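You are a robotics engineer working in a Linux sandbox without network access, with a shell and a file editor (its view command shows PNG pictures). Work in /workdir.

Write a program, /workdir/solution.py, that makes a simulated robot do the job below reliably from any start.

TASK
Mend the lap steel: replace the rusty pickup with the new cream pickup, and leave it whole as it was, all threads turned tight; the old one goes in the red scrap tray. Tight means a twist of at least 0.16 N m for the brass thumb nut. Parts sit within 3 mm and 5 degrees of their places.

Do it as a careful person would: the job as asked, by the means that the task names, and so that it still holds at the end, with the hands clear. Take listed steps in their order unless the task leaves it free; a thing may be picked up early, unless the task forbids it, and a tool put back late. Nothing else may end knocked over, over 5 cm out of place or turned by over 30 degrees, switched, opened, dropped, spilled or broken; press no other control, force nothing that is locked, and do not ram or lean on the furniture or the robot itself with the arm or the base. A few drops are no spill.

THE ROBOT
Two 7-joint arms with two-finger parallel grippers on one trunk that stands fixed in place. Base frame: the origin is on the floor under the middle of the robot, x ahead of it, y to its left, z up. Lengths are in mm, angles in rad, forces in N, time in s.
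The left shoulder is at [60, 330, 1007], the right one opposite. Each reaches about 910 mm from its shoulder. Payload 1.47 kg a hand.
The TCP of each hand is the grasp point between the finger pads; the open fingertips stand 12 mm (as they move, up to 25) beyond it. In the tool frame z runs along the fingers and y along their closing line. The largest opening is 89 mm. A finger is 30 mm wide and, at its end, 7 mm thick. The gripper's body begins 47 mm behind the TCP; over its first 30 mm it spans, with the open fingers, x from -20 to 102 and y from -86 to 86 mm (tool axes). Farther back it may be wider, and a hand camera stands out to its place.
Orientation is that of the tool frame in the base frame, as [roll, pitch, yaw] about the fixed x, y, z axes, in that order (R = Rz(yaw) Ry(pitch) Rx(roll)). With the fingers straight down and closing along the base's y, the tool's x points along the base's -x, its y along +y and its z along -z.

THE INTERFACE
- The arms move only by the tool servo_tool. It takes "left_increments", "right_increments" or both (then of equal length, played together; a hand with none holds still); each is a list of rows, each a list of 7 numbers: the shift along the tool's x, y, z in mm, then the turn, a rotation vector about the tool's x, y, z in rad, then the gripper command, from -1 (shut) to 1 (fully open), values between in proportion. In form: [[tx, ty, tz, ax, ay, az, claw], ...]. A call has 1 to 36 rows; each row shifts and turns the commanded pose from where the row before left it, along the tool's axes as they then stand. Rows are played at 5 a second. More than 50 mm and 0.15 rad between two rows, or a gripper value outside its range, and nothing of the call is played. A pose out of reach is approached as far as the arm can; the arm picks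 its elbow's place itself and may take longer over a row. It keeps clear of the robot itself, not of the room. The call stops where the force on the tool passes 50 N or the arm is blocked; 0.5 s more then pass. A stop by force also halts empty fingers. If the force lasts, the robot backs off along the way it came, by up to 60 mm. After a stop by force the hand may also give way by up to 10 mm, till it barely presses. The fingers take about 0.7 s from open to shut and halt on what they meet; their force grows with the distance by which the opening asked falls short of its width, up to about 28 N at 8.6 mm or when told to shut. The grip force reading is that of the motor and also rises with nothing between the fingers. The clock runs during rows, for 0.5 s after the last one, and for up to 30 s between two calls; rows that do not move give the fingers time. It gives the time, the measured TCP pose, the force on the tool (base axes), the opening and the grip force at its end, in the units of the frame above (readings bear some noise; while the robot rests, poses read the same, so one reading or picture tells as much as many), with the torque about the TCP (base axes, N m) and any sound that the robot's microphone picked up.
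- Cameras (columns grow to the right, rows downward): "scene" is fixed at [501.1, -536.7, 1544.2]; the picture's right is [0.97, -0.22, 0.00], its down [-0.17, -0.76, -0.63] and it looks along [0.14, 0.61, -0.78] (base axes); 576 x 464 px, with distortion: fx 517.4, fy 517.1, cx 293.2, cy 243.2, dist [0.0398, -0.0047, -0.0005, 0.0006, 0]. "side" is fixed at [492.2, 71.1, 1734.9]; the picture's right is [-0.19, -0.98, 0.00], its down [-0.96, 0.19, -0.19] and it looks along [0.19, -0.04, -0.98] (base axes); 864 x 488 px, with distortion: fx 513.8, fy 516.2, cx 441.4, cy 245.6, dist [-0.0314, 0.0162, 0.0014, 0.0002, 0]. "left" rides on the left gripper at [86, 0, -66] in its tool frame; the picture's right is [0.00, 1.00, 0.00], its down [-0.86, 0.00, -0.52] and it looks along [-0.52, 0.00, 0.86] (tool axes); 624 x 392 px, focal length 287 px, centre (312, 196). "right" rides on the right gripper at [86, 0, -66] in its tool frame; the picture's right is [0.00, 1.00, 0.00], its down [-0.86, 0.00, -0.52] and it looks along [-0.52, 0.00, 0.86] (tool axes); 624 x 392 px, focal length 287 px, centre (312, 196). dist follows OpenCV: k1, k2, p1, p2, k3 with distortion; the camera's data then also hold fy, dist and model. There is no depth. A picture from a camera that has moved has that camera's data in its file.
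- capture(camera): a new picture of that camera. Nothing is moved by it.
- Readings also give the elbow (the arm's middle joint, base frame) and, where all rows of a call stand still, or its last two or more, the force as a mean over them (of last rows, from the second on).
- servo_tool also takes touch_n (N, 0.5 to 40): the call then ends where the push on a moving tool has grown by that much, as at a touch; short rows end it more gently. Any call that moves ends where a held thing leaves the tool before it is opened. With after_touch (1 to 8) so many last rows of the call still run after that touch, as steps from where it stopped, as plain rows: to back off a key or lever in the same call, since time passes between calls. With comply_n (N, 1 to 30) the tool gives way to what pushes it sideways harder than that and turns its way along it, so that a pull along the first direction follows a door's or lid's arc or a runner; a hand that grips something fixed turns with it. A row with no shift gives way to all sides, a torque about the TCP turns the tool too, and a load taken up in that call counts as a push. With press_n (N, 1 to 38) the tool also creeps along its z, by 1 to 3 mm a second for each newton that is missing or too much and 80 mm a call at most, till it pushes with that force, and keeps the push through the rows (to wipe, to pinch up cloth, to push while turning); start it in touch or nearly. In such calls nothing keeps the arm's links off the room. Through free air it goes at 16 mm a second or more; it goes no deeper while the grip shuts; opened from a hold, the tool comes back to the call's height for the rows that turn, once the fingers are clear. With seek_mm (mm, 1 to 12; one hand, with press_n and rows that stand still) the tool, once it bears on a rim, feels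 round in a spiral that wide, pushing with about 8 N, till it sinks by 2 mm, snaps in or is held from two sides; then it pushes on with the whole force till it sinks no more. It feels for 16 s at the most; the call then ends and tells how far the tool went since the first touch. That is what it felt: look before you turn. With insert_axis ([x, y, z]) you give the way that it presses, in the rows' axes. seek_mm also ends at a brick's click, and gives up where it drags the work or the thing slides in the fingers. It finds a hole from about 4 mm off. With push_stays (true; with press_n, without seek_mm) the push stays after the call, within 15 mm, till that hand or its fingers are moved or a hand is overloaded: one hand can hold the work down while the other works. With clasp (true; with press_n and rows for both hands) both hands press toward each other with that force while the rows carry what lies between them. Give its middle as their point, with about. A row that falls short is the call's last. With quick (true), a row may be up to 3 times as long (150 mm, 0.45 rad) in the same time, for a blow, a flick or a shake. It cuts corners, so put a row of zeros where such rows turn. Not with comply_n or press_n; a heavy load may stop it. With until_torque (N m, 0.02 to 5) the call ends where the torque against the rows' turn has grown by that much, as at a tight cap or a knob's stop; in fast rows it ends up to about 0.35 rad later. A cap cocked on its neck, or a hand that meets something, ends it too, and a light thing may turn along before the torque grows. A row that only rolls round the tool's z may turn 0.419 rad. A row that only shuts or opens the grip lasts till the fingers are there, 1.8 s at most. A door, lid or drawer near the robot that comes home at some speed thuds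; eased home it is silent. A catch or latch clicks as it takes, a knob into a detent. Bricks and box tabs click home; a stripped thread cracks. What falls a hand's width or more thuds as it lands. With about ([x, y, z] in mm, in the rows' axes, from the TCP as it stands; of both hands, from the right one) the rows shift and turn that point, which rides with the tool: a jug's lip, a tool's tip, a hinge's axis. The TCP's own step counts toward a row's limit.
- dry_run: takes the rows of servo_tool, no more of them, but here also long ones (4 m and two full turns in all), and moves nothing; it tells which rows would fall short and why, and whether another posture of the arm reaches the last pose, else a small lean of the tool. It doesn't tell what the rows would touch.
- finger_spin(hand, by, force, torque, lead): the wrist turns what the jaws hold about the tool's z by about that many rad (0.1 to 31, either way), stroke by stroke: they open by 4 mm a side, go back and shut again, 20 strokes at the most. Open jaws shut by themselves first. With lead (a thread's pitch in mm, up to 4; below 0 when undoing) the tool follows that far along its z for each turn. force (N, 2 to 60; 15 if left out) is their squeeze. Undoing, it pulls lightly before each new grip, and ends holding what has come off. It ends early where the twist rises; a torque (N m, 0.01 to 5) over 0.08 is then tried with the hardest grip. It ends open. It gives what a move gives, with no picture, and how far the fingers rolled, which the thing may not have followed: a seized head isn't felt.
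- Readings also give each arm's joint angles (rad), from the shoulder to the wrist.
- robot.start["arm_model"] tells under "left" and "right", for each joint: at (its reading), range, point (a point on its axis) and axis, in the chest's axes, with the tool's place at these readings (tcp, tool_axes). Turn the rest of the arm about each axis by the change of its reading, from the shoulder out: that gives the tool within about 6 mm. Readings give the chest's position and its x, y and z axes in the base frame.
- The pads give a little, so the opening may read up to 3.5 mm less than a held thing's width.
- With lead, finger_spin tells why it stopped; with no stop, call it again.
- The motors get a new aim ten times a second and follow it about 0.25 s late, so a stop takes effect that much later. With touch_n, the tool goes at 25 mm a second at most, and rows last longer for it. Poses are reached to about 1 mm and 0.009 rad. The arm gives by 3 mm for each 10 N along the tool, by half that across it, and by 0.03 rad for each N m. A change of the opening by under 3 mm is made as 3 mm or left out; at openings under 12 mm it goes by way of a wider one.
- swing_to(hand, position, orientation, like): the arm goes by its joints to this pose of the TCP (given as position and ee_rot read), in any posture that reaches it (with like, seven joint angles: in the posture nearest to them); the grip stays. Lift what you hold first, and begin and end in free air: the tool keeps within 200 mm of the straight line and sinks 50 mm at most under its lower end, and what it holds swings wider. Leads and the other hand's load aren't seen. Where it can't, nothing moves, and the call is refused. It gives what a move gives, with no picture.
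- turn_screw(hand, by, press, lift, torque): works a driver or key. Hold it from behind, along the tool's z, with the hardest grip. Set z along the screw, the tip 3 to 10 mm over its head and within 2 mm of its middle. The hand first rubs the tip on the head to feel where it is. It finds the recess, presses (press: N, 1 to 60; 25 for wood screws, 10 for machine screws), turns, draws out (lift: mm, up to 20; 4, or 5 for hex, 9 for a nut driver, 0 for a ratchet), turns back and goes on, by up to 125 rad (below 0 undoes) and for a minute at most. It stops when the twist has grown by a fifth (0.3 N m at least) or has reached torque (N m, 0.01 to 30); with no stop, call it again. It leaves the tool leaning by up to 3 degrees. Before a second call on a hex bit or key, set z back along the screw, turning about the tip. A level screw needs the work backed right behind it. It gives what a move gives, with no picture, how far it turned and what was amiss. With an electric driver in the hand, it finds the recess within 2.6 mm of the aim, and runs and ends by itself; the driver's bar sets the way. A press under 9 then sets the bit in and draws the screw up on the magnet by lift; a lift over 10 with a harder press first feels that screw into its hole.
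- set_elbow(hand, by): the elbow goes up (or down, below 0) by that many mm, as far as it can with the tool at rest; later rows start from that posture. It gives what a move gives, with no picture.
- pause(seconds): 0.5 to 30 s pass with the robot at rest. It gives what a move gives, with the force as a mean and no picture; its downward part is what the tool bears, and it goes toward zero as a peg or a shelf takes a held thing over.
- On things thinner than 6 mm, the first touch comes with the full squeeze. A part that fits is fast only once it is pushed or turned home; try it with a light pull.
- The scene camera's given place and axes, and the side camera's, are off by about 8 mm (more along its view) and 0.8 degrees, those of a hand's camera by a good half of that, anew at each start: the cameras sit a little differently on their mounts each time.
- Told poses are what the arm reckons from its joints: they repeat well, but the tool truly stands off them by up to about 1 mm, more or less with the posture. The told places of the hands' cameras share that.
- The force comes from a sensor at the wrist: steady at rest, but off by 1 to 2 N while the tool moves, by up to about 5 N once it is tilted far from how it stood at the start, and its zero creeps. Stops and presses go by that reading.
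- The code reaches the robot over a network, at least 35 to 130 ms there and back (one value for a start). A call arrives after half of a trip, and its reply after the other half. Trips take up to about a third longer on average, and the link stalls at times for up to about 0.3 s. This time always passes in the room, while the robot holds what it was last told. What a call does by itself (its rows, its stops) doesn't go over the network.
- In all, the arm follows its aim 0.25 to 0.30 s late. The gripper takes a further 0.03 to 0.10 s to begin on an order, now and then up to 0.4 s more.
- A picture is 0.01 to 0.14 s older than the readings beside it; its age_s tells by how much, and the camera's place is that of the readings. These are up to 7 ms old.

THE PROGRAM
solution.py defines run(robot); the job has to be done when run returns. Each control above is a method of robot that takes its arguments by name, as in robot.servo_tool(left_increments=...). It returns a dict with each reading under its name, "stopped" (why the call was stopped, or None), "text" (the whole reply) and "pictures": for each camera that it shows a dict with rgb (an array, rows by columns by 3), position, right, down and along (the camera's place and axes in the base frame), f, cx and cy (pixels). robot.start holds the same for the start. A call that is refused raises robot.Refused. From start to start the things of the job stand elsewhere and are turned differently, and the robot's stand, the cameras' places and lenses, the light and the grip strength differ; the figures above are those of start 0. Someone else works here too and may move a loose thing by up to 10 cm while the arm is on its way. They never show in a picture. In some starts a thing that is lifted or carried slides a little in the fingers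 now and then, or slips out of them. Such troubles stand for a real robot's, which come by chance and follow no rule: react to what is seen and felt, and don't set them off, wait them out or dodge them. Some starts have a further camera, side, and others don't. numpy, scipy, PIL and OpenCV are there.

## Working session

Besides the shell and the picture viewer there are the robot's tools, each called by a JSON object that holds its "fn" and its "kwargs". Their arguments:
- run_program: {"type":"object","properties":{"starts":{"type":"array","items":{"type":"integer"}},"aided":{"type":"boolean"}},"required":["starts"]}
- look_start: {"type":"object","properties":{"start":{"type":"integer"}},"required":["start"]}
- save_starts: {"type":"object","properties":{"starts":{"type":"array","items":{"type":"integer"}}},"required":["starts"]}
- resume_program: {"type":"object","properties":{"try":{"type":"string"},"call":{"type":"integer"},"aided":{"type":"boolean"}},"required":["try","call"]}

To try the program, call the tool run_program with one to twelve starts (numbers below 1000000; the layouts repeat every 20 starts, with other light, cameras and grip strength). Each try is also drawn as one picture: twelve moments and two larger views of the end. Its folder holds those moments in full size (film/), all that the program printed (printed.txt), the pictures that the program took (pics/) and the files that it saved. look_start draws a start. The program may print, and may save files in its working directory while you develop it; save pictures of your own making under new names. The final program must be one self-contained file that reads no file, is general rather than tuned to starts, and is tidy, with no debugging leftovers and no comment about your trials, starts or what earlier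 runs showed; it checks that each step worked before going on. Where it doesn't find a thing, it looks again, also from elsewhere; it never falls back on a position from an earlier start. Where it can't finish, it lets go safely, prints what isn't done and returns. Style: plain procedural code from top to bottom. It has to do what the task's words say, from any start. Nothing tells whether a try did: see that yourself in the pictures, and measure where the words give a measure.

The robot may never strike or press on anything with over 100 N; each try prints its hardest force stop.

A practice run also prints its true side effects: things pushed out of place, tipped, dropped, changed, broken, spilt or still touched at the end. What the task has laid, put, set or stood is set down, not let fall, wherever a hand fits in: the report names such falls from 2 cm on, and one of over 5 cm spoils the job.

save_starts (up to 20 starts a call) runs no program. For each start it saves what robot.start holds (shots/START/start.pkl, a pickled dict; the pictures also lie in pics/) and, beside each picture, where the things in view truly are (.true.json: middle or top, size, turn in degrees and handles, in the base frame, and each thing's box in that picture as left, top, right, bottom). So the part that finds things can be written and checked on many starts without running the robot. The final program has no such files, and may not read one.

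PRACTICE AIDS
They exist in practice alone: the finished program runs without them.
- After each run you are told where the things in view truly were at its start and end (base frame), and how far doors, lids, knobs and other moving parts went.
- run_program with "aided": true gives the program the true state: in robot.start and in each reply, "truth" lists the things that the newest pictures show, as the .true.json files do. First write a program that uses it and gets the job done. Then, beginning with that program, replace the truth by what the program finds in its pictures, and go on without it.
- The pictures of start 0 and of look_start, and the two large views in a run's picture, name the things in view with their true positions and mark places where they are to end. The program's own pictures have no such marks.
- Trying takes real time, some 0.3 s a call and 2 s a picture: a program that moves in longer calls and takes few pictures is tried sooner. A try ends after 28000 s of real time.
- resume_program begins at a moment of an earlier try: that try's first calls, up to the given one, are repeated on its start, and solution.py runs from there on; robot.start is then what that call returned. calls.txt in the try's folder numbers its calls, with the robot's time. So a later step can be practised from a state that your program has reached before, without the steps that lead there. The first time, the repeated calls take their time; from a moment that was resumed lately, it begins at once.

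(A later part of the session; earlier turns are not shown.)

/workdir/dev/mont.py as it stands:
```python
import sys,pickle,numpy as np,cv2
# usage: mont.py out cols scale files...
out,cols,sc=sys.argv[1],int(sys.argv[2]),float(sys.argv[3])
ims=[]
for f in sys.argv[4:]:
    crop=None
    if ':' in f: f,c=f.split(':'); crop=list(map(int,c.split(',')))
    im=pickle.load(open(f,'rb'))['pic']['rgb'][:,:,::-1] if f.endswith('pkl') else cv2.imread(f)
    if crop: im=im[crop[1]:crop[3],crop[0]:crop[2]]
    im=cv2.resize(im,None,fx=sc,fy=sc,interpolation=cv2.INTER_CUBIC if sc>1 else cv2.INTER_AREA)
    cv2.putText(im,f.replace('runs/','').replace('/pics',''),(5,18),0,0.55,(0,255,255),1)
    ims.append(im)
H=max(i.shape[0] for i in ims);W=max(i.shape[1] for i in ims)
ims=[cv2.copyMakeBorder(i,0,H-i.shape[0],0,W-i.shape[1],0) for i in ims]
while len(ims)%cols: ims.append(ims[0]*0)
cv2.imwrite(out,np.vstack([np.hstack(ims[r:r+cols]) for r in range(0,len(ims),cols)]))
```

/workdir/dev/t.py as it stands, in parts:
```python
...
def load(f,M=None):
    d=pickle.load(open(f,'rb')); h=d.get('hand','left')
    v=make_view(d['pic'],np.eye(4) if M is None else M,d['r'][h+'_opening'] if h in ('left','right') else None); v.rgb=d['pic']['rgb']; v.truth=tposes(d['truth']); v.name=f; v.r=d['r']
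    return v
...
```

{"fn": "run_program", "kwargs": {"starts": [0,1,3,6], "aided": true}}

```text
start 0: the program ran to its end; ended at 705 s after 177 calls; force stops 0; side effects: none; picture: runs/020_start0/film.png
truly, at the start (base frame, mm): new cream pickup middle [594.0, -16.0, 751.0], turned 176.0 degrees; chrome hand rest middle [735.0, 200.0, 794.0], turned -90.0 degrees; brass thumb nut middle [671.0, 200.0, 803.0], turned -90.0 degrees; rusty pickup middle [735.0, 200.0, 783.0], turned -90.0 degrees; scrap top [595.0, -200.0, 744.0], turned -90.0 degrees; red scrap tray middle [595.0, -200.0, 755.0], turned -90.0 degrees; lap steel guitar middle [735.0, -82.0, 768.0], turned -90.0 degrees
truly, at the end (base frame, mm): new cream pickup middle [735.0, 200.0, 783.0], turned 90.0 degrees; chrome hand rest middle [735.0, 200.0, 794.0], turned -90.0 degrees; brass thumb nut middle [671.0, 200.0, 803.0], turned 72.0 degrees; rusty pickup middle [595.0, -199.0, 755.0], turned 0.0 degrees; scrap top [595.0, -200.0, 744.0], turned -90.0 degrees; red scrap tray middle [595.0, -200.0, 755.0], turned -90.0 degrees
 0.83 | true [671.0, 200.0, 789.0] -73.0 0
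  599 SPIN {'by': 31, 'lead': 1, 'torque': 0.24} [ 670.2  200.7  835.9 -179.1    0.   175.3] 17.802 op 35.5 None
  599 LOOK 35 left centre_on_nut
       fit guitar [735.1 200.6 781.2   0.2  -0.1   0.1] moved 0.8 sup 0.88 merit 416 marks 0.81 col 0.89 
       fit nut [671.3 200.3 785.8  -0.   -0.1   0.1] moved 0.7 sup 0.93 merit 79 marks -1.00 col 0.85 | true [671.0, 200.0, 787.0] -15.0 0
  660 SPIN {'by': 31, 'lead': 1, 'torque': 0.24} [ 670.8  200.3  833.7 -179.5    0.   174.4] 15.708 op 35.5 None
  660 LOOK 36 left centre_on_nut
       fit guitar [734.8 200.3 781.    0.2  -0.    0.1] moved 0.4 sup 0.89 merit 429 marks 0.82 col 0.88 
       fit nut [671.1 200.1 783.2   0.    0.    0.1] moved 1.1 sup 0.97 merit 85 marks -1.00 col 0.86 | true [671.0, 200.0, 784.0] 164.0 0
  684 SPIN {'by': 31, 'lead': 1, 'torque': 0.24} [670.7 200.4 831.4 180.   -0.2 -95.8] 1.449 op 35.3 the twist at the wrist rose to the torque asked for
  684 LOOK 37 left centre_on_nut
       fit guitar [734.7 200.7 781.7  -0.1   0.    0.1] moved 0.8 sup 0.97 merit 390 marks 1.00 col 0.87 
       fit nut [670.6 200.8 783.4   0.2   0.1   0.1] moved 0.3 sup 0.96 merit 82 marks -1.00 col 0.86 | true [671.0, 200.0, 784.0] 73.0 0
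  687 set_jaws left [670.7 200.4 833.2] F [ 1.5 -0.3  0.3] Mz -0.02 op 23.5 28.1 j7 -1.3  
  688 holds_twist left [670.7 200.5 833.2] F [ 0.3 -0.4  0.2] Mz 0.16 op 23.5 28.3 j7 -1.3  
  690 holds_twist left [670.7 200.6 833.2] F [ 1.2 -0.8  0.3] Mz 0.19 op 23.5 28.2 j7 -1.4  
  691 holds_twist left [670.7 200.6 833.2] F [-0.7  0.   0.3] Mz 0.17 op 23.5 27.0 j7 -1.4  
  692 holds_twist left [670.7 200.7 833.2] F [-0.3  0.2  0.9] Mz 0.18 op 23.5 27.4 j7 -1.4  
  694 holds_twist left [670.7 200.7 833.2] F [ 0.  -0.2  0.3] Mz 0.21 op 23.5 28.1 j7 -1.4  
  696 set_jaws left [670.7 200.7 833.2] F [-0.3  0.1  0.3] Mz 0.0 op 40.8 0.1 j7 -1.4  
  700 LOOK 38 left look_at
       fit guitar [734.7 200.3 781.9  -0.2   0.    0.2] moved 0.5 sup 0.98 merit 600 marks 0.95 col 0.69 
       fit nut [670.7 199.9 784.   -0.2   0.    0.2] moved 0.2 sup 0.77 merit 30 marks -1.00 col 0.76 | true [671.0, 200.0, 784.0] 72.0 0
       fit guitar [734.8 200.4 782.   -0.3   0.    0.2] moved 0.1 sup 0.98 merit 598 marks 0.95 col 0.69 
       fit hand rest [735.  199.8 781.9  -0.3   0.    0.3] moved 0.6 sup 0.95 merit 186 marks 0.54 col 0.70 | true [735.0, 200.0, 782.0] -90.0 0
The lap steel is mended.
  700 STEP clear the hands
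  705 STEP clear the hands

start 1: the program ran to its end; ended at 489 s after 153 calls; force stops 0; side effects: none; picture: runs/020_start1/film.png
truly, at the start (base frame, mm): new cream pickup middle [569.0, -168.0, 751.0], turned -10.0 degrees; chrome hand rest middle [735.0, 100.0, 794.0], turned -90.0 degrees; brass thumb nut middle [671.0, 100.0, 803.0], turned -90.0 degrees; rusty pickup middle [735.0, 100.0, 783.0], turned -90.0 degrees; scrap top [595.0, -300.0, 744.0], turned -90.0 degrees; red scrap tray middle [595.0, -300.0, 755.0], turned -90.0 degrees
truly, at the end (base frame, mm): new cream pickup middle [587.0, 36.0, 751.0], turned 61.0 degrees; chrome hand rest middle [735.0, 16.0, 794.0], turned -90.0 degrees; brass thumb nut middle [578.0, 170.0, 759.0], turned 91.0 degrees; rusty pickup middle [594.0, -300.0, 755.0], turned 0.0 degrees; scrap top [595.0, -300.0, 744.0], turned -90.0 degrees; red scrap tray middle [595.0, -300.0, 755.0], turned -90.0 degrees
 left arm did not get there (it fell short).
  440 carry left [586.8  36.9 817.2] F [ 0.1  0.2 -1.3] Mz 0.0 op 23.9 27.8 j7 0.0  
  440 LOOK 28 left put_on_table
       fit new pickup [586.6  36.8 780.6   0.2  -0.1 150.6] moved 0.3 sup 0.96 merit 121 marks 0.93 col 0.96 | true [587.0, 37.0, 780.0] 61.0 0
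       fit new pickup [586.8  36.7 780.8   0.2  -0.1 150.6] moved 0.5 sup 0.97 merit 123 marks 0.94 col 0.96 | true [587.0, 37.0, 780.0] 61.0 0
  446 lower left [587.2  36.5 776.9] F [0.  0.2 0.3] Mz 0.01 op 23.9 27.7 j7 0.0 stopped in row 13 (left hand): the force on the tool changed 
  446 LOWER new pickup gap -0.1 aside [0.3 0.7]
  448 set_jaws left [587.2  36.5 776.9] F [0.4 0.2 0.1] Mz 0.0 op 41.2 0.1 j7 0.0  
  449 LOOK 29 left release
       fit new pickup [587.   36.3 739.7   0.1   0.3 150.4] moved 0.5 sup 0.99 merit 160 marks 0.96 col 0.94 | true [587.0, 36.0, 740.0] 61.0 0
  451 SQUARE left new pickup [  0.    0.   37.2 180.   -2.9   0. ]
  451 SQUARE right new pickup None
  452 LOOK 30 left approach
       fit new pickup [586.9  36.3 739.7   0.1   0.3 150.4] moved 0.2 sup 0.98 merit 159 marks 0.95 col 0.95 | true [587.0, 36.0, 740.0] 61.0 0
  457 set_jaws left [586.7  36.9 777. ] F [0.1 0.4 0. ] Mz 0.0 op 23.9 28.5 j7 0.0  
  464 carry left [605.1  72.5 817. ] F [-0.2  0.4 -1.2] Mz 0.01 op 23.9 28.2 j7 -2.5  
  468 carry left [720.2  72.4 827.4] F [-0.2 -0.1 -0.9] Mz 0.0 op 23.9 27.7 j7 -2.7  
Could not yet fit the new pickup: the left arm did not get there (it fell short).
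  472 carry left [586.4  35.2 818.7] F [ 0.   0.  -0.7] Mz -0.01 op 23.9 28.0 j7 -0.0  
  472 LOOK 31 left put_on_table
       fit new pickup [587.3  35.4 781.6  -0.2  -0.  150.3] moved 0.5 sup 0.97 merit 123 marks 0.94 col 0.97 | true [587.0, 35.0, 781.0] 61.0 0
       fit new pickup [587.3  35.3 781.6  -0.2  -0.  150.3] moved 0.5 sup 0.97 merit 123 marks 0.94 col 0.97 | true [587.0, 35.0, 781.0] 61.0 0
  479 lower left [587.   36.6 777.1] F [-0.2  0.4  0.6] Mz 0.0 op 23.9 27.7 j7 -0.0 stopped in row 12 (left hand): the force on the tool changed 
  479 LOWER new pickup gap -0.1 aside [0.5 0.5]
  480 set_jaws left [586.   37.1 777.2] F [ 0.4  0.2 -0.5] Mz 0.0 op 41.2 0.1 j7 -0.0  
  482 LOOK 32 left release
       fit new pickup [587.1  36.2 739.6   0.2   0.  150.7] moved 0.6 sup 1.00 merit 165 marks 1.00 col 0.94 | true [587.0, 36.0, 740.0] 61.0 0
Not done: fit the new pickup; put the hand rest back; screw the nut tight.
  484 STEP clear the hands
  489 STEP clear the hands

start 3: the program ran to its end; ended at 667 s after 196 calls; force stops 0; side effects: none; picture: runs/020_start3/film.png
truly, at the start (base frame, mm): new cream pickup middle [558.0, 149.0, 751.0], turned -78.0 degrees; chrome hand rest middle [735.0, 200.0, 794.0], turned -90.0 degrees; brass thumb nut middle [671.0, 200.0, 803.0], turned -90.0 degrees; rusty pickup middle [735.0, 200.0, 783.0], turned -90.0 degrees; scrap top [595.0, -200.0, 744.0], turned -90.0 degrees; red scrap tray middle [595.0, -200.0, 755.0], turned -90.0 degrees
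truly, at the end (base frame, mm): new cream pickup middle [734.0, 201.0, 783.0], turned -90.0 degrees; chrome hand rest middle [734.0, 200.0, 794.0], turned -90.0 degrees; brass thumb nut middle [559.0, 252.0, 751.0], turned -96.0 degrees; rusty pickup middle [596.0, -199.0, 755.0], turned 0.0 degrees; scrap top [595.0, -200.0, 744.0], turned -90.0 degrees; lap steel guitar middle [734.0, -81.0, 768.0], turned -90.0 degrees; red scrap tray middle [595.0, -200.0, 755.0], turned -90.0 degrees; leaflet middle [1000.0, 189.0, 873.0], turned -101.0 degrees
| true [578.0, 252.0, 783.0] -99.0 100
  594 lower left [570.9 252.9 771.8] F [-0.1  0.3 -0.5] Mz 0.02 op 23.9 28.1 j7 2.5 stopped in row 10 (left hand): the force on the tool changed 
  594 LOWER nut gap 1.0 aside [-0.1 -0.1]
  596 set_jaws left [571.  253.  771.9] F [-0.2  0.1 -0.4] Mz 0.04 op 40.5 0.0 j7 2.5  
  597 LOOK 41 left release
       NO  nut [557.4 246.1 765.1 110.3  10.4  84.7] moved 9.0 sup 0.22 merit -47 marks -1.00 col -1.00 | true [559.0, 252.0, 735.0] -96.0 84
       NO  nut [554.5 261.5 739.7  -0.   -0.    0.5] moved 14.9 sup 0.34 merit -16 marks -1.00 col -1.00 | true [559.0, 252.0, 735.0] -96.0 84
  609 LOOK 42 left look_at
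  619 LOOK 43 left look_at
  624 LOOK 44 left look_at
  624 HUNT nut 3 [array([541.2, 256.9, 757.3, 127. ,  57.4, 112. ]), array([541.2, 256.4, 748. , -84.6,  88.5, -95.7])]
       fit nut [539.6 256.  753.1 101.3  60.6  90.6] moved 4.6 sup 0.66 merit 60 marks -1.00 col 0.63 | true [559.0, 252.0, 735.0] -96.0 84
       fit nut [540.3 255.6 748.1  -0.5  80.8  -9. ] moved 1.2 sup 0.81 merit 115 marks -1.00 col 0.60 | true [559.0, 252.0, 735.0] -96.0 84
       NO  nut [ 572.7  250.6  763.4  162.4   -3.7 -116.7] moved 7.3 sup 0.35 merit -39 marks -1.00 col -1.00 | true [559.0, 252.0, 735.0] -96.0 84
       NO  nut [569.3 256.3 725.3  -6.1   3.4 164. ] moved 7.2 sup 0.24 merit -71 marks -1.00 col -1.00 | true [559.0, 252.0, 735.0] -96.0 84
       NO  nut [668.7 190.3 781.4  -1.1   0.5   0.3] moved 10.6 sup 0.26 merit -103 marks -1.00 col -1.00 | true [559.0, 252.0, 735.0] -96.0 84
       NO  nut [557.1 249.3 763.4 120.9  15.   75.4] moved 6.3 sup 0.20 merit -110 marks -1.00 col -1.00 | true [559.0, 252.0, 735.0] -96.0 84
  624 SQUARE left nut None
  624 SQUARE right nut None
  624 ANYGRIP nut [540.3 255.6 748.1  -0.5  80.8  -9. ] left [578.  250.  777.6 179.9  17.2  -8.5] 24 17.2s
Could not yet screw the nut tight: the left arm did not get there (it fell short).
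  646 SQUARE left nut None
  646 SQUARE right nut None
  646 ANYGRIP nut [540.3 255.6 748.1  -0.5  80.8  -9. ] left [578.  250.  777.6 179.9  17.2  -8.5] 24 16.0s
Could not yet screw the nut tight: the left arm did not get there (it fell short).
Not done: screw the nut tight.
  664 STEP clear the hands
Could not yet clear the hands: the left arm did not get there (it fell short).
Could not yet clear the hands: the left arm did not get there (it fell short).
Could not yet clear the hands: the left arm did not get there (it fell short).
  667 STEP clear the hands

start 6: the program ran to its end; ended at 680 s after 191 calls; force stops 0; side effects: none; picture: runs/020_start6/film.png
truly, at the start (base frame, mm): new cream pickup middle [558.0, -8.0, 751.0], turned 100.0 degrees; chrome hand rest middle [735.0, 200.0, 794.0], turned -90.0 degrees; brass thumb nut middle [671.0, 200.0, 803.0], turned -90.0 degrees; rusty pickup middle [735.0, 200.0, 783.0], turned -90.0 degrees; scrap top [595.0, -200.0, 744.0], turned -90.0 degrees; red scrap tray middle [595.0, -200.0, 755.0], turned -90.0 degrees; lap steel guitar middle [735.0, -82.0, 768.0], turned -90.0 degrees
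truly, at the end (base frame, mm): new cream pickup middle [735.0, 200.0, 783.0], turned -90.0 degrees; chrome hand rest middle [734.0, 199.0, 794.0], turned -90.0 degrees; brass thumb nut middle [671.0, 199.0, 803.0], turned -117.0 degrees; rusty pickup middle [596.0, -200.0, 755.0], turned 0.0 degrees; scrap top [595.0, -200.0, 744.0], turned -90.0 degrees; red scrap tray middle [595.0, -200.0, 755.0], turned -90.0 degrees
guitar [734.7 199.4 781.8   0.1  -0.   -0.2] moved 0.9 sup 0.88 merit 401 marks 0.90 col 0.90 
       fit nut [671.  199.4 789.   -0.1   0.   -0.2] moved 0.6 sup 0.94 merit 82 marks -1.00 col 0.87 | true [671.0, 199.0, 789.0] 97.0 0
  566 SPIN {'by': 31, 'lead': 1, 'torque': 0.24} [ 670.9  199.6  836.5 -179.7    0.7  166.2] 15.882 op 35.6 None
  566 LOOK 38 left centre_on_nut
       fit guitar [734.6 199.2 781.8   0.1   0.1  -0.1] moved 0.2 sup 0.86 merit 432 marks 0.91 col 0.88 
       fit nut [670.9 199.3 786.4  -0.   -0.   -0.1] moved 0.7 sup 0.91 merit 77 marks -1.00 col 0.87 | true [671.0, 199.0, 787.0] -93.0 0
  627 SPIN {'by': 31, 'lead': 1, 'torque': 0.24} [ 670.   199.8  833.8 -180.     0.3  165.6] 15.708 op 35.6 None
  627 LOOK 39 left centre_on_nut
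       fit guitar [734.6 199.2 781.9   0.1   0.2  -0.1] moved 0.1 sup 0.87 merit 421 marks 0.90 col 0.88 
       fit nut [670.9 199.3 784.1  -0.   -0.1  -0.1] moved 0.4 sup 0.95 merit 83 marks -1.00 col 0.87 | true [671.0, 199.0, 784.0] 87.0 0
  662 SPIN {'by': 31, 'lead': 1, 'torque': 0.24} [670.5 199.4 833.9 180.    0.4  23.9] 3.403 op 35.6 the twist at the wrist rose to the torque asked for
  662 LOOK 40 left centre_on_nut
       fit guitar [734.1 198.6 783.   -0.1   0.1  -0.2] moved 1.4 sup 0.97 merit 458 marks 0.99 col 0.70 
       fit nut [669.9 199.1 784.7  -0.5  -0.3  -0.2] moved 0.5 sup 0.89 merit 73 marks -1.00 col 0.76 | true [671.0, 199.0, 784.0] -117.0 0
  665 set_jaws left [670.  198.9 834.2] F [-0.1  0.5  0.5] Mz 0.15 op 24.1 27.8 j7 0.6  
  666 holds_twist left [670.1 198.9 834.2] F [-0.3 -0.1  0.6] Mz 0.18 op 24.1 28.2 j7 0.6  
  668 holds_twist left [670.  198.9 834.2] F [-0.2  0.1  0.7] Mz 0.18 op 24.1 27.7 j7 0.6  
  670 holds_twist left [670.1 198.9 834.2] F [0.2 0.2 0.4] Mz 0.26 op 24.1 27.5 j7 0.6  
  671 set_jaws left [670.  198.6 834.2] F [-0.2  0.   0.5] Mz -0.01 op 40.7 0.1 j7 0.6  
  675 LOOK 41 left look_at
       fit guitar [734.1 199.  782.   -0.3   0.1  -0.1] moved 1.1 sup 0.99 merit 605 marks 0.97 col 0.73 
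       fit nut [670.1 198.9 784.   -0.3   0.1  -0.1] moved 0.3 sup 0.81 merit 35 marks -1.00 col 0.76 | true [671.0, 199.0, 784.0] -117.0 0
       fit guitar [734.1 199.1 782.   -0.4   0.   -0.1] moved 0.1 sup 0.99 merit 605 marks 0.97 col 0.73 
       fit hand rest [733.3 198.7 782.   -0.4   0.   -0.1] moved 0.9 sup 0.94 merit 186 marks 0.62 col 0.96 | true [734.0, 199.0, 782.0] -90.0 0
The lap steel is mended.
  675 STEP clear the hands
  680 STEP clear the hands
```

```bash
cd /workdir; grep -v "^       " runs/020_start1/printed.txt | cut -c1-170 | sed -n 15,95p
```

```text
  136 SPIN {'by': -31.0, 'lead': -1} [ 671.4  100.2  836.3 -179.5    0.3  149.7] -15.533 op 35.6 None
  136 LOOK 11 left centre_on_nut
  210 SPIN {'by': -25.985236274963142, 'lead': -1} [ 671.2  100.6  839.1 -179.3    0.7  149.8] -15.708 op 35.6 None
  210 LOOK 12 left centre_on_nut
  267 SPIN {'by': -10.275376621137092, 'lead': -1} [ 671.2  100.7  844.5 -179.5    0.2   18.3] -10.28 op 23.9 it has come off its thread and is still held
  273 carry left [577.8 170.1 830.3] F [-0.2  0.1 -0.6] Mz -0.01 op 23.9 28.1 j7 0.0  
  273 LOOK 13 left put_on_table
  278 lower left [577.3 170.7 790.3] F [0.  0.  0.1] Mz 0.0 op 23.9 27.4 j7 0.0 stopped in row 12 (left hand): the force on the tool changed 
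  278 LOWER nut gap 0.1 aside [ 0.  -0.6]
  280 set_jaws left [577.3 170.7 790.3] F [ 0.2 -0.2  0. ] Mz 0.0 op 40.7 0.1 j7 0.0  
  282 LOOK 14 left release
  282 STEP take the hand rest off
  282 SQUARE left hand rest [  0.    0.   35.8 180.  -11.5   0. ]
  282 SQUARE right hand rest None
  286 LOOK 15 left approach
  293 set_jaws left [735.  100.2 816.7] F [ 0.2 -0.2  0.1] Mz -0.01 op 35.6 27.6 j7 0.4  
  297 carry left [734.3  16.4 826.7] F [ 0.3  0.  -0.8] Mz -0.01 op 35.6 28.3 j7 0.5  
  297 LOOK 16 left put_into
  301 lower left [735.3  16.  816.7] F [-0.5  0.2  0.3] Mz 0.0 op 35.6 28.0 j7 0.5 stopped in row 11 (left hand): the force on the tool changed 
  301 LOWER hand rest gap -0.9 aside [0.4 0. ]
  302 set_jaws left [734.5  16.5 816.7] F [ 0.2  0.2 -0.2] Mz -0.01 op 52.9 0.0 j7 0.5  
  304 LOOK 17 left release
  304 STEP put the old pickup in the tray
  304 SQUARE right old pickup None
  304 SQUARE left old pickup None
  304 ANYGRIP old pickup [735.1 100.1 771.9  -0.1   0.2  -0.3] left [715.2 100.3 808.6 179.9   0.   -0.3] 24 7.9s
  315 LOOK 18 left approach
  320 set_jaws left [715.1 100.7 808.7] F [-0.3 -0.3 -0.1] Mz -0.01 op 23.9 27.8 j7 0.3  
  323 carry left [714.8  72.5 828.4] F [ 0.3  0.1 -1.1] Mz -0.01 op 23.9 28.2 j7 0.4  
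  327 carry left [584.5  73.5 827.3] F [ 0.2  0.  -0.9] Mz -0.02 op 23.9 27.5 j7 0.5  
  329 carry left [560.   98.3 817.1] F [ 0.3  0.2 -1.2] Mz 0.0 op 23.9 27.0 j7 0.1  
  329 LOOK 19 left put_on_table
  335 lower left [560.1  98.5 776.9] F [-0.1 -0.3 -0.1] Mz -0.01 op 23.9 27.5 j7 0.1 stopped in row 11 (left hand): the force on the tool changed 
  335 LOWER old pickup gap -0.9 aside [0.1 0.2]
  337 set_jaws left [560.1  98.5 776.8] F [-0.2  0.1 -0.1] Mz -0.01 op 41.2 0.1 j7 0.1  
  338 LOOK 20 left release
  338 SQUARE right old pickup [  0.    0.   36.5 180.    0.    0. ]
  338 SQUARE left old pickup None
  349 LOOK 21 right approach
  354 set_jaws right [576.9  90.9 775.1] F [-0.6 -0.4  0.1] Mz 0.03 op 23.9 27.5 j7 0.8  
  365 carry right [ 594.8 -297.9  816. ] F [-0.5  0.4 -0.6] Mz 0.01 op 23.9 28.2 j7 -1.7  
  365 LOOK 22 right put_into
  371 lower right [ 594.1 -300.   779.6] F [-0.3  0.1  0.7] Mz 0.02 op 23.9 28.1 j7 -1.8 stopped in row 13 (right hand): the force on the tool change 
  371 LOWER old pickup gap -1.5 aside [0.3 0.3]
  373 set_jaws right [ 594.1 -300.   779.7] F [-0.3  0.   0.3] Mz 0.02 op 41.2 0.0 j7 -1.8  
  374 LOOK 23 right release
  374 STEP fit the new pickup
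  374 SQUARE left new pickup [  0.    0.   37.2 180.   -2.9   0. ]
  374 SQUARE right new pickup None
  387 LOOK 24 left approach
  392 set_jaws left [ 569.3 -167.8  776.7] F [0.1 0.2 0.3] Mz -0.01 op 23.9 28.2 j7 -0.9  
  399 carry left [604.5  72.6 817.4] F [-0.2  0.  -1.1] Mz 0.01 op 23.9 28.0 j7 -2.5  
  403 carry left [719.9  73.1 828.3] F [ 0.3  0.1 -1.2] Mz 0.01 op 23.9 28.3 j7 -2.7  
Could not yet fit the new pickup: the left arm did not get there (it fell short).
  408 carry left [578.4  72.  818.3] F [ 0.4  0.1 -0.8] Mz 0.01 op 23.9 28.5 j7 0.0  
  408 LOOK 25 left put_on_table
  414 lower left [578.8  71.3 776.8] F [0.  0.2 0.2] Mz 0.01 op 23.9 27.9 j7 0.0 stopped in row 13 (left hand): the force on the tool changed 
  414 LOWER new pickup gap -0.1 aside [ 0.4 -0.4]
  416 set_jaws left [577.6  71.6 777.1] F [ 0.1  0.2 -0.3] Mz 0.0 op 41.2 0.1 j7 0.0  
  418 LOOK 26 left release
  419 SQUARE left new pickup [  0.    0.   37.2 180.   -2.9   0. ]
  419 SQUARE right new pickup None
  420 LOOK 27 left approach
  425 set_jaws left [577.7  70.7 776.6] F [0.1 0.  0.4] Mz 0.0 op 23.9 28.2 j7 0.0  
  432 carry left [605.   73.3 817. ] F [ 0.   0.3 -1.1] Mz 0.0 op 23.9 27.8 j7 -2.5  
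  435 carry left [720.2  71.9 828.9] F [ 0.1  0.4 -1. ] Mz 0.0 op 23.9 27.7 j7 -2.7  
Could not yet fit the new pickup: the left arm did not get there (it fell short).
  440 carry left [586.8  36.9 817.2] F [ 0.1  0.2 -1.3] Mz 0.0 op 23.9 27.8 j7 0.0  
  440 LOOK 28 left put_on_table
  446 lower left [587.2  36.5 776.9] F [0.  0.2 0.3] Mz 0.01 op 23.9 27.7 j7 0.0 stopped in row 13 (left hand): the force on the tool changed 
  446 LOWER new pickup gap -0.1 aside [0.3 0.7]
  448 set_jaws left [587.2  36.5 776.9] F [0.4 0.2 0.1] Mz 0.0 op 41.2 0.1 j7 0.0  
  449 LOOK 29 left release
  451 SQUARE left new pickup [  0.    0.   37.2 180.   -2.9   0. ]
  451 SQUARE right new pickup None
  452 LOOK 30 left approach
  457 set_jaws left [586.7  36.9 777. ] F [0.1 0.4 0. ] Mz 0.0 op 23.9 28.5 j7 0.0  
  464 carry left [605.1  72.5 817. ] F [-0.2  0.4 -1.2] Mz 0.01 op 23.9 28.2 j7 -2.5  
  468 carry left [720.2  72.4 827.4] F [-0.2 -0.1 -0.9] Mz 0.0 op 23.9 27.7 j7 -2.7  
Could not yet fit the new pickup: the left arm did not get there (it fell short).
  472 carry left [586.4  35.2 818.7] F [ 0.   0.  -0.7] Mz -0.01 op 23.9 28.0 j7 -0.0  
```

```bash
cd /workdir; cut -c1-190 runs/020_start3/printed.txt | awk '/STEP take the hand rest off/{f=1} f' | grep -v "fit guitar" | head -150
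```

```text
  369 STEP take the hand rest off
  369 SQUARE left hand rest [  0.    0.   33.7 180.   -2.9   0. ]
  369 SQUARE right hand rest None
  375 LOOK 20 left approach
  380 set_jaws left [734.  200.5 815.7] F [ 0.5  0.3 -0.5] Mz 0.0 op 35.5 27.5 j7 0.1  
  384 carry left [733.4 116.4 825.7] F [ 0.3  0.5 -1.2] Mz 0.01 op 35.5 27.4 j7 0.3  
  384 LOOK 21 left put_into
       fit hand rest [732.7 116.2 791.6  -0.1  -0.3   0.1] moved 0.6 sup 0.96 merit 174 marks 0.61 col 0.93 | true [733.0, 117.0, 791.0] -90.0 0
       fit hand rest [732.5 116.2 791.2  -0.1   0.2   0.1] moved 0.7 sup 0.95 merit 187 marks 0.61 col 0.93 | true [733.0, 117.0, 791.0] -90.0 0
  389 lower left [734.5 115.4 815.5] F [ 0.3  0.5 -0.7] Mz 0.0 op 35.5 27.6 j7 0.3 stopped in row 11 (left hand): the force on the tool changed 
  389 LOWER hand rest gap 0.2 aside [ 0.2 -0.8]
  390 set_jaws left [734.5 116.5 815.5] F [ 0.4  0.2 -0.4] Mz 0.0 op 52.8 0.1 j7 0.3  
  392 LOOK 22 left release
       fit hand rest [733.8 115.9 782.4  -0.   -0.4  -0.3] moved 0.6 sup 0.91 merit 185 marks 0.93 col 0.90 | true [734.0, 116.0, 782.0] -90.0 0
  392 STEP put the old pickup in the tray
  392 SQUARE right old pickup None
  392 SQUARE left old pickup None
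  392 ANYGRIP old pickup [733.9 200.1 771.8  -0.1   0.1  -0.1] left [734.  200.2 808.4 179.9  -0.   -0.1] 24 9.3s
  406 LOOK 23 left approach
  412 set_jaws left [733.8 200.4 809. ] F [-0.4  0.4  1.4] Mz 0.01 op 23.9 28.3 j7 0.1  
  415 carry left [733.4 172.8 827.7] F [ 0.4  0.3 -1.4] Mz 0.0 op 23.9 28.1 j7 0.2  
  419 carry left [603.2 172.2 827.1] F [ 0.3  0.2 -1.3] Mz 0.0 op 23.9 28.3 j7 0.2  
  422 carry left [586.5  62.7 816.7] F [ 0.   0.3 -1.4] Mz 0.0 op 23.9 27.5 j7 0.0  
  422 LOOK 24 left put_on_table
       fit old pickup [586.3  63.  779.8  -0.1   0.2 -26.9] moved 0.6 sup 0.98 merit 129 marks 0.97 col 0.92 | true [587.0, 63.0, 780.0] -117.0 0
       fit old pickup [586.   63.2 779.4  -0.2   0.3 -27. ] moved 1.0 sup 0.99 merit 132 marks 0.99 col 0.93 | true [587.0, 63.0, 780.0] -117.0 0
  429 lower left [588.1  62.5 777.1] F [ 0.2  0.6 -0.2] Mz 0.0 op 23.9 28.0 j7 -0.0 stopped in row 12 (left hand): the force on the tool changed 
  429 LOWER old pickup gap -0.2 aside [ 1.2 -0.6]
  431 set_jaws left [587.2  62.9 777.1] F [ 0.5  0.4 -0.3] Mz 0.0 op 41.2 0.0 j7 -0.0  
  432 LOOK 25 left release
       fit old pickup [587.8  62.4 739.5  -0.1  -0.2 -27.3] moved 0.5 sup 0.94 merit 145 marks 1.00 col 0.90 | true [588.0, 63.0, 740.0] -117.0 0
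  432 SQUARE right old pickup [  0.    0.   36.5 180.    0.    0. ]
  432 SQUARE left old pickup None
  443 LOOK 26 right approach
       fit old pickup [589.2  61.8 738.8  -0.1  -0.2 -26.9] moved 1.7 sup 0.84 merit 110 marks 1.00 col 0.87 | true [588.0, 63.0, 740.0] -117.0 0
  448 set_jaws right [589.9  62.2 775. ] F [-0.1  0.1  1. ] Mz 0.0 op 23.9 27.6 j7 1.0  
  457 carry right [ 596.3 -200.8  817. ] F [-0.2  0.2 -0.3] Mz 0.0 op 23.9 28.3 j7 -1.3  
  457 LOOK 27 right put_into
       fit old pickup [ 596.6 -201.8  778.9    0.1   -0.2   90. ] moved 1.6 sup 0.81 merit 79 marks 1.00 col 0.87 | true [596.0, -202.0, 779.0] 0.0 0
       fit old pickup [ 596.7 -204.3  776.7   -0.1    0.6   90. ] moved 4.9 sup 1.00 merit 124 marks 1.00 col 0.89 | true [596.0, -202.0, 779.0] 0.0 0
       fit tray [ 595.3 -201.   739.8    0.     0.1   89.9] moved 0.7 sup 0.90 merit 153 marks -1.00 col 0.85 | true [595.0, -200.0, 740.0] -90.0 0
  463 lower right [ 595.8 -197.6  781.9] F [0.  0.1 1. ] Mz 0.02 op 23.9 27.7 j7 -1.3 stopped in row 13 (right hand): the force on the tool change 
  463 LOWER old pickup gap -2.0 aside [0.2 0.4]
  465 set_jaws right [ 595.8 -197.6  781.9] F [-0.2  0.   1.2] Mz 0.01 op 41.2 0.0 j7 -1.3  
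  466 LOOK 28 right release
       fit tray [ 594.8 -200.8  739.7    0.     0.1   89.9] moved 0.5 sup 0.77 merit 117 marks -1.00 col 0.73 | true [595.0, -200.0, 740.0] -90.0 0
       fit old pickup [ 595.6 -200.4  741.4    0.1    0.2   90.1] moved 0.4 sup 0.99 merit 156 marks 0.98 col 0.91 | true [596.0, -199.0, 744.0] 0.0 0
  466 STEP fit the new pickup
  466 SQUARE left new pickup [  0.    0.   36.5 180.    0.    0. ]
  466 SQUARE right new pickup None
  476 LOOK 29 left approach
       fit new pickup [557.4 149.3 739.6   0.   -0.   11.4] moved 7.7 sup 1.00 merit 162 marks 1.00 col 0.91 | true [558.0, 149.0, 740.0] -78.0 0
  481 set_jaws left [556.9 149.3 776. ] F [ 0.3  0.7 -0.1] Mz 0.02 op 23.9 28.0 j7 0.6  
  485 carry left [604.2 172.7 825.8] F [ 0.   0.5 -1.6] Mz 0.01 op 23.9 27.9 j7 0.3  
  488 carry left [733.8 173.  827.8] F [ 0.4  0.2 -0.9] Mz 0.02 op 23.9 27.7 j7 0.2  
  490 carry left [734.3 200.5 828. ] F [ 0.4  0.4 -1. ] Mz 0.0 op 23.9 28.0 j7 0.2  
  490 LOOK 30 left put_into
       fit new pickup [735.9 200.3 789.8   0.    0.2  -0. ] moved 2.6 sup 0.96 merit 124 marks 0.93 col 0.91 | true [735.0, 201.0, 788.0] -90.0 1
       NO  new pickup [734.8 200.3 792.4  -0.2   7.3  -0.1] moved 1.3 sup 0.65 merit 43 marks 0.36 col -1.00 | true [735.0, 201.0, 788.0] -90.0 1
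  495 lower left [732.4 200.7 811.4] F [0.6 0.5 0. ] Mz 0.02 op 23.9 27.5 j7 0.2 stopped in row 11 (left hand): the force on the tool changed 
  495 LOWER new pickup gap 1.2 aside [1.  0.4]
  497 set_jaws left [731.4 200.3 811.5] F [ 0.1  0.5 -0.6] Mz 0.02 op 41.2 0.0 j7 0.2  
  499 LOOK 31 left release
       fit new pickup [733.6 200.4 772.2  -0.1  -0.1  -0.1] moved 0.3 sup 0.87 merit 120 marks 0.91 col 0.94 | true [734.0, 201.0, 772.0] -90.0 0
  499 STEP put the hand rest back
  499 SQUARE left hand rest [  0.    0.   33.7 180.   -2.9   0. ]
  499 SQUARE right hand rest None
  503 LOOK 32 left approach
       fit hand rest [733.4 116.  781.5  -0.1  -0.4  -0.3] moved 0.9 sup 0.93 merit 192 marks 0.87 col 0.90 | true [734.0, 116.0, 782.0] -90.0 0
  508 set_jaws left [733.2 116.1 814.9] F [-0.4  0.5  1.2] Mz -0.01 op 35.5 27.6 j7 0.3  
  512 carry left [734.  200.5 835.3] F [ 0.1 -0.1 -0.9] Mz 0.02 op 35.5 26.8 j7 0.2  
  512 LOOK 33 left put_into
       fit hand rest [733.7 200.6 801.3  -0.2   0.4  -0.4] moved 0.4 sup 0.97 merit 193 marks 0.72 col 0.97 | true [735.0, 201.0, 801.0] -90.0 0
       fit hand rest [733.7 200.6 801.4  -0.2   0.4  -0.4] moved 0.5 sup 0.97 merit 193 marks 0.72 col 0.97 | true [735.0, 201.0, 801.0] -90.0 0
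  518 lower left [733.5 200.4 815.2] F [-0.2  0.3  0.1] Mz 0.02 op 35.5 27.4 j7 0.2 stopped in row 13 (left hand): the force on the tool changed 
  518 LOWER hand rest gap -0.2 aside [0.5 0.2]
  520 set_jaws left [733.5 200.4 815.2] F [ 0.3  0.6 -0.6] Mz 0.02 op 52.8 0.0 j7 0.2  
  521 LOOK 34 left release
       fit hand rest [734.1 200.4 782.5  -0.1  -0.1   0.1] moved 0.3 sup 0.97 merit 218 marks 0.65 col 0.95 | true [734.0, 200.0, 782.0] -90.0 0
  521 STEP screw the nut tight
  521 SQUARE left nut [  0.    0.   49.5 180.    0.    0. ]
  521 SQUARE right nut None
  526 LOOK 35 left approach
       NO  nut [576.6 276.7 739.2  -0.    0.3  -5.8] moved 11.0 sup 0.13 merit -46 marks -1.00 col -1.00 | true [575.0, 236.0, 736.0] -162.0 29
       NO  nut [573.6 254.1 739.1   0.    0.   -0.7] moved 5.1 sup 0.58 merit 8 marks -1.00 col -1.00 | true [575.0, 236.0, 736.0] -162.0 29
Could not yet screw the nut tight: the nut is not where it was.
  532 LOOK 36 left look_at
  536 LOOK 37 left look_at
  540 LOOK 38 left look_at
  540 HUNT nut 3 [array([ 573.3,  172.1,  733.9,    7.9,  -32.1, -105.6]), array([572.2, 181.2, 770.3, 174.1,  -0.2, -10.6])]
       NO  nut [ 572.7  169.7  728.5    8.9  -38.3 -106.5] moved 6.0 sup 0.58 merit 18 marks -1.00 col -1.00 | true [574.0, 190.0, 740.0] 155.0 180
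       fit nut [572.9 188.3 775.2 176.6   0.7  -9.2] moved 8.7 sup 0.71 merit 52 marks -1.00 col 0.14 | true [574.0, 190.0, 740.0] 155.0 180
       NO  nut [ 575.8  193.7  769.1 -173.4   17.7   88.1] moved 8.8 sup 0.54 merit 10 marks -1.00 col -1.00 | true [574.0, 190.0, 740.0] 155.0 180
       NO  nut [566.8 180.2 738.1 -19.9  -9.2 -62.7] moved 4.1 sup 0.41 merit -20 marks -1.00 col -1.00 | true [574.0, 190.0, 740.0] 155.0 180
       NO  nut [669.  209.1 782.2  10.5 -11.1  -0.3] moved 9.2 sup 0.35 merit -39 marks -1.00 col -1.00 | true [574.0, 190.0, 740.0] 155.0 180
       NO  nut [579.2 291.2 739.6  -6.9   4.5  -6. ] moved 4.3 sup 0.00 merit -146 marks -1.00 col -1.00 | true [574.0, 190.0, 740.0] 155.0 180
  540 SQUARE left nut None
  540 SQUARE right nut None
  540 ANYGRIP nut [572.9 188.3 775.2 176.6   0.7  -9.2] left [ 567.9  175.1  769.7  180.    25.8 -110.4] 24 35.8s
  575 LOOK 39 left approach
       fit nut [575.2 194.8 776.7 176.7   0.7  -9.3] moved 7.0 sup 1.00 merit 79 marks -1.00 col 0.79 | true [574.0, 190.0, 740.0] 155.0 180
  580 set_jaws left [570.2 181.8 771. ] F [-0.2  0.2 -0.6] Mz 0.01 op 23.9 28.0 j7 -1.0  
  588 carry left [567.2 253.3 811. ] F [ 0.2  0.4 -1. ] Mz 0.01 op 23.9 27.8 j7 3.0  
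  588 LOOK 40 left put_on_table
       NO  nut [559.4 254.4 798.7  96.7  10.9  82.9] moved 0.5 sup 0.54 merit 7 marks -1.00 col -1.00 | true [578.0, 252.0, 783.0] -99.0 100
       fit nut [558.8 254.4 802.5  97.8  10.9  83.2] moved 4.3 sup 0.81 merit 51 marks -1.00 col 0.80 | true [578.0, 252.0, 783.0] -99.0 100
  594 lower left [570.9 252.9 771.8] F [-0.1  0.3 -0.5] Mz 0.02 op 23.9 28.1 j7 2.5 stopped in row 10 (left hand): the force on the tool changed 
  594 LOWER nut gap 1.0 aside [-0.1 -0.1]
  596 set_jaws left [571.  253.  771.9] F [-0.2  0.1 -0.4] Mz 0.04 op 40.5 0.0 j7 2.5  
  597 LOOK 41 left release
       NO  nut [557.4 246.1 765.1 110.3  10.4  84.7] moved 9.0 sup 0.22 merit -47 marks -1.00 col -1.00 | true [559.0, 252.0, 735.0] -96.0 84
       NO  nut [554.5 261.5 739.7  -0.   -0.    0.5] moved 14.9 sup 0.34 merit -16 marks -1.00 col -1.00 | true [559.0, 252.0, 735.0] -96.0 84
  609 LOOK 42 left look_at
  619 LOOK 43 left look_at
  624 LOOK 44 left look_at
  624 HUNT nut 3 [array([541.2, 256.9, 757.3, 127. ,  57.4, 112. ]), array([541.2, 256.4, 748. , -84.6,  88.5, -95.7])]
       fit nut [539.6 256.  753.1 101.3  60.6  90.6] moved 4.6 sup 0.66 merit 60 marks -1.00 col 0.63 | true [559.0, 252.0, 735.0] -96.0 84
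       fit nut [540.3 255.6 748.1  -0.5  80.8  -9. ] moved 1.2 sup 0.81 merit 115 marks -1.00 col 0.60 | true [559.0, 252.0, 735.0] -96.0 84
       NO  nut [ 572.7  250.6  763.4  162.4   -3.7 -116.7] moved 7.3 sup 0.35 merit -39 marks -1.00 col -1.00 | true [559.0, 252.0, 735.0] -96.0 84
       NO  nut [569.3 256.3 725.3  -6.1   3.4 164. ] moved 7.2 sup 0.24 merit -71 marks -1.00 col -1.00 | true [559.0, 252.0, 735.0] -96.0 84
       NO  nut [668.7 190.3 781.4  -1.1   0.5   0.3] moved 10.6 sup 0.26 merit -103 marks -1.00 col -1.00 | true [559.0, 252.0, 735.0] -96.0 84
       NO  nut [557.1 249.3 763.4 120.9  15.   75.4] moved 6.3 sup 0.20 merit -110 marks -1.00 col -1.00 | true [559.0, 252.0, 735.0] -96.0 84
  624 SQUARE left nut None
  624 SQUARE right nut None
  624 ANYGRIP nut [540.3 255.6 748.1  -0.5  80.8  -9. ] left [578.  250.  777.6 179.9  17.2  -8.5] 24 17.2s
Could not yet screw the nut tight: the left arm did not get there (it fell short).
  646 SQUARE left nut None
  646 SQUARE right nut None
  646 ANYGRIP nut [540.3 255.6 748.1  -0.5  80.8  -9. ] left [578.  250.  777.6 179.9  17.2  -8.5] 24 16.0s
Could not yet screw the nut tight: the left arm did not get there (it fell short).
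Not done: screw the nut tight.
  664 STEP clear the hands
Could not yet clear the hands: the left arm did not get there (it fell short).
Could not yet clear the hands: the left arm did not get there (it fell short).
Could not yet clear the hands: the left arm did not get there (it fell short).
  667 STEP clear the hands
```

```bash
cd /workdir; python3 dev/mont.py v/m1.png 3 0.85 runs/020_start3/p0{19,34,35,36,37,38,39,40,41}.pkl; python3 - <<'E'
import pickle
for i in range(18,45):
    d=pickle.load(open(f'/workdir/runs/020_start3/p{i:03}.pkl','rb'))
    print(i,d['r']['t'],d['by'],d['r']['left_position'],[(t['centre'],t['tilt']) for t in d['truth'] if 'nut' in t['name']])
E
tail -45 runs/020_start3/calls.txt | head -30
```

```text
18 365.9 look_at [542.7, 290.1, 907.3] [([578.0, 288.0, 759.0], 0)]
19 369.3 look_at [578.0, 290.7, 889.9] [([578.0, 288.0, 759.0], 0)]
20 374.9 approach [732.0, 199.7, 856.3] [([578.0, 288.0, 759.0], 0)]
21 384.4 put_into [733.4, 116.4, 825.7] [([578.0, 288.0, 759.0], 0)]
22 392.0 release [732.6, 116.9, 855.5] [([578.0, 288.0, 759.0], 0)]
23 405.6 approach [733.8, 200.9, 848.6] [([578.0, 288.0, 759.0], 0)]
24 422.2 put_on_table [586.5, 62.7, 816.7] [([578.0, 288.0, 759.0], 0)]
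25 432.2 release [587.5, 63.0, 817.1] [([578.0, 288.0, 759.0], 0)]
26 443.2 approach [408.2, 427.4, 1007.7] [([578.0, 288.0, 759.0], 0)]
27 456.7 put_into [408.3, 427.4, 1007.6] [([578.0, 288.0, 759.0], 0)]
28 466.2 release [408.3, 427.4, 1007.6] [([578.0, 288.0, 759.0], 0)]
29 475.7 approach [563.3, 145.2, 816.4] [([578.0, 288.0, 759.0], 0)]
30 490.2 put_into [734.3, 200.5, 828.0] [([578.0, 288.0, 759.0], 0)]
31 498.8 release [732.0, 200.3, 851.6] [([578.0, 288.0, 759.0], 0)]
32 502.6 approach [731.7, 116.6, 858.3] [([578.0, 288.0, 759.0], 0)]
33 512.1 put_into [734.0, 200.5, 835.3] [([578.0, 288.0, 759.0], 0)]
34 521.0 release [730.1, 200.1, 854.4] [([578.0, 288.0, 759.0], 0)]
35 525.5 approach [577.7, 288.2, 829.3] [([575.0, 236.0, 760.0], 29)]
36 531.8 look_at [574.9, 284.9, 862.7] [([574.0, 190.0, 759.0], 180)]
37 536.2 look_at [541.1, 291.2, 879.5] [([574.0, 190.0, 759.0], 180)]
38 540.5 look_at [575.6, 290.4, 862.3] [([574.0, 190.0, 759.0], 180)]
39 575.0 approach [562.1, 159.1, 806.1] [([574.0, 190.0, 759.0], 180)]
40 587.5 put_on_table [567.2, 253.3, 811.0] [([578.0, 252.0, 799.0], 100)]
41 597.0 release [544.3, 256.5, 801.5] [([559.0, 252.0, 751.0], 84)]
42 609.3 look_at [576.7, 248.6, 863.4] [([559.0, 252.0, 751.0], 84)]
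43 619.4 look_at [542.2, 257.6, 881.1] [([559.0, 252.0, 751.0], 84)]
44 623.8 look_at [577.7, 255.5, 863.2] [([559.0, 252.0, 751.0], 84)]
152 527.3 s servo_tool
153 528.2 s servo_tool
154 530.9 s servo_tool
155 531.8 s servo_tool
156 531.9 s capture
157 532.8 s servo_tool
158 536.2 s servo_tool
159 536.3 s capture
160 539.6 s servo_tool
161 540.5 s servo_tool
162 540.7 s capture
163 571.6 s servo_tool
164 573.7 s servo_tool
165 575.0 s servo_tool
166 575.1 s capture
167 576.1 s servo_tool
168 578.2 s servo_tool
169 580.1 s servo_tool
170 581.8 s servo_tool
171 587.5 s servo_tool
172 587.6 s capture
173 588.9 s servo_tool
174 590.9 s servo_tool
175 593.6 s servo_tool
176 595.5 s servo_tool
177 597.0 s servo_tool
178 597.2 s capture
179 598.8 s servo_tool
180 606.7 s servo_tool
181 608.4 s servo_tool
```

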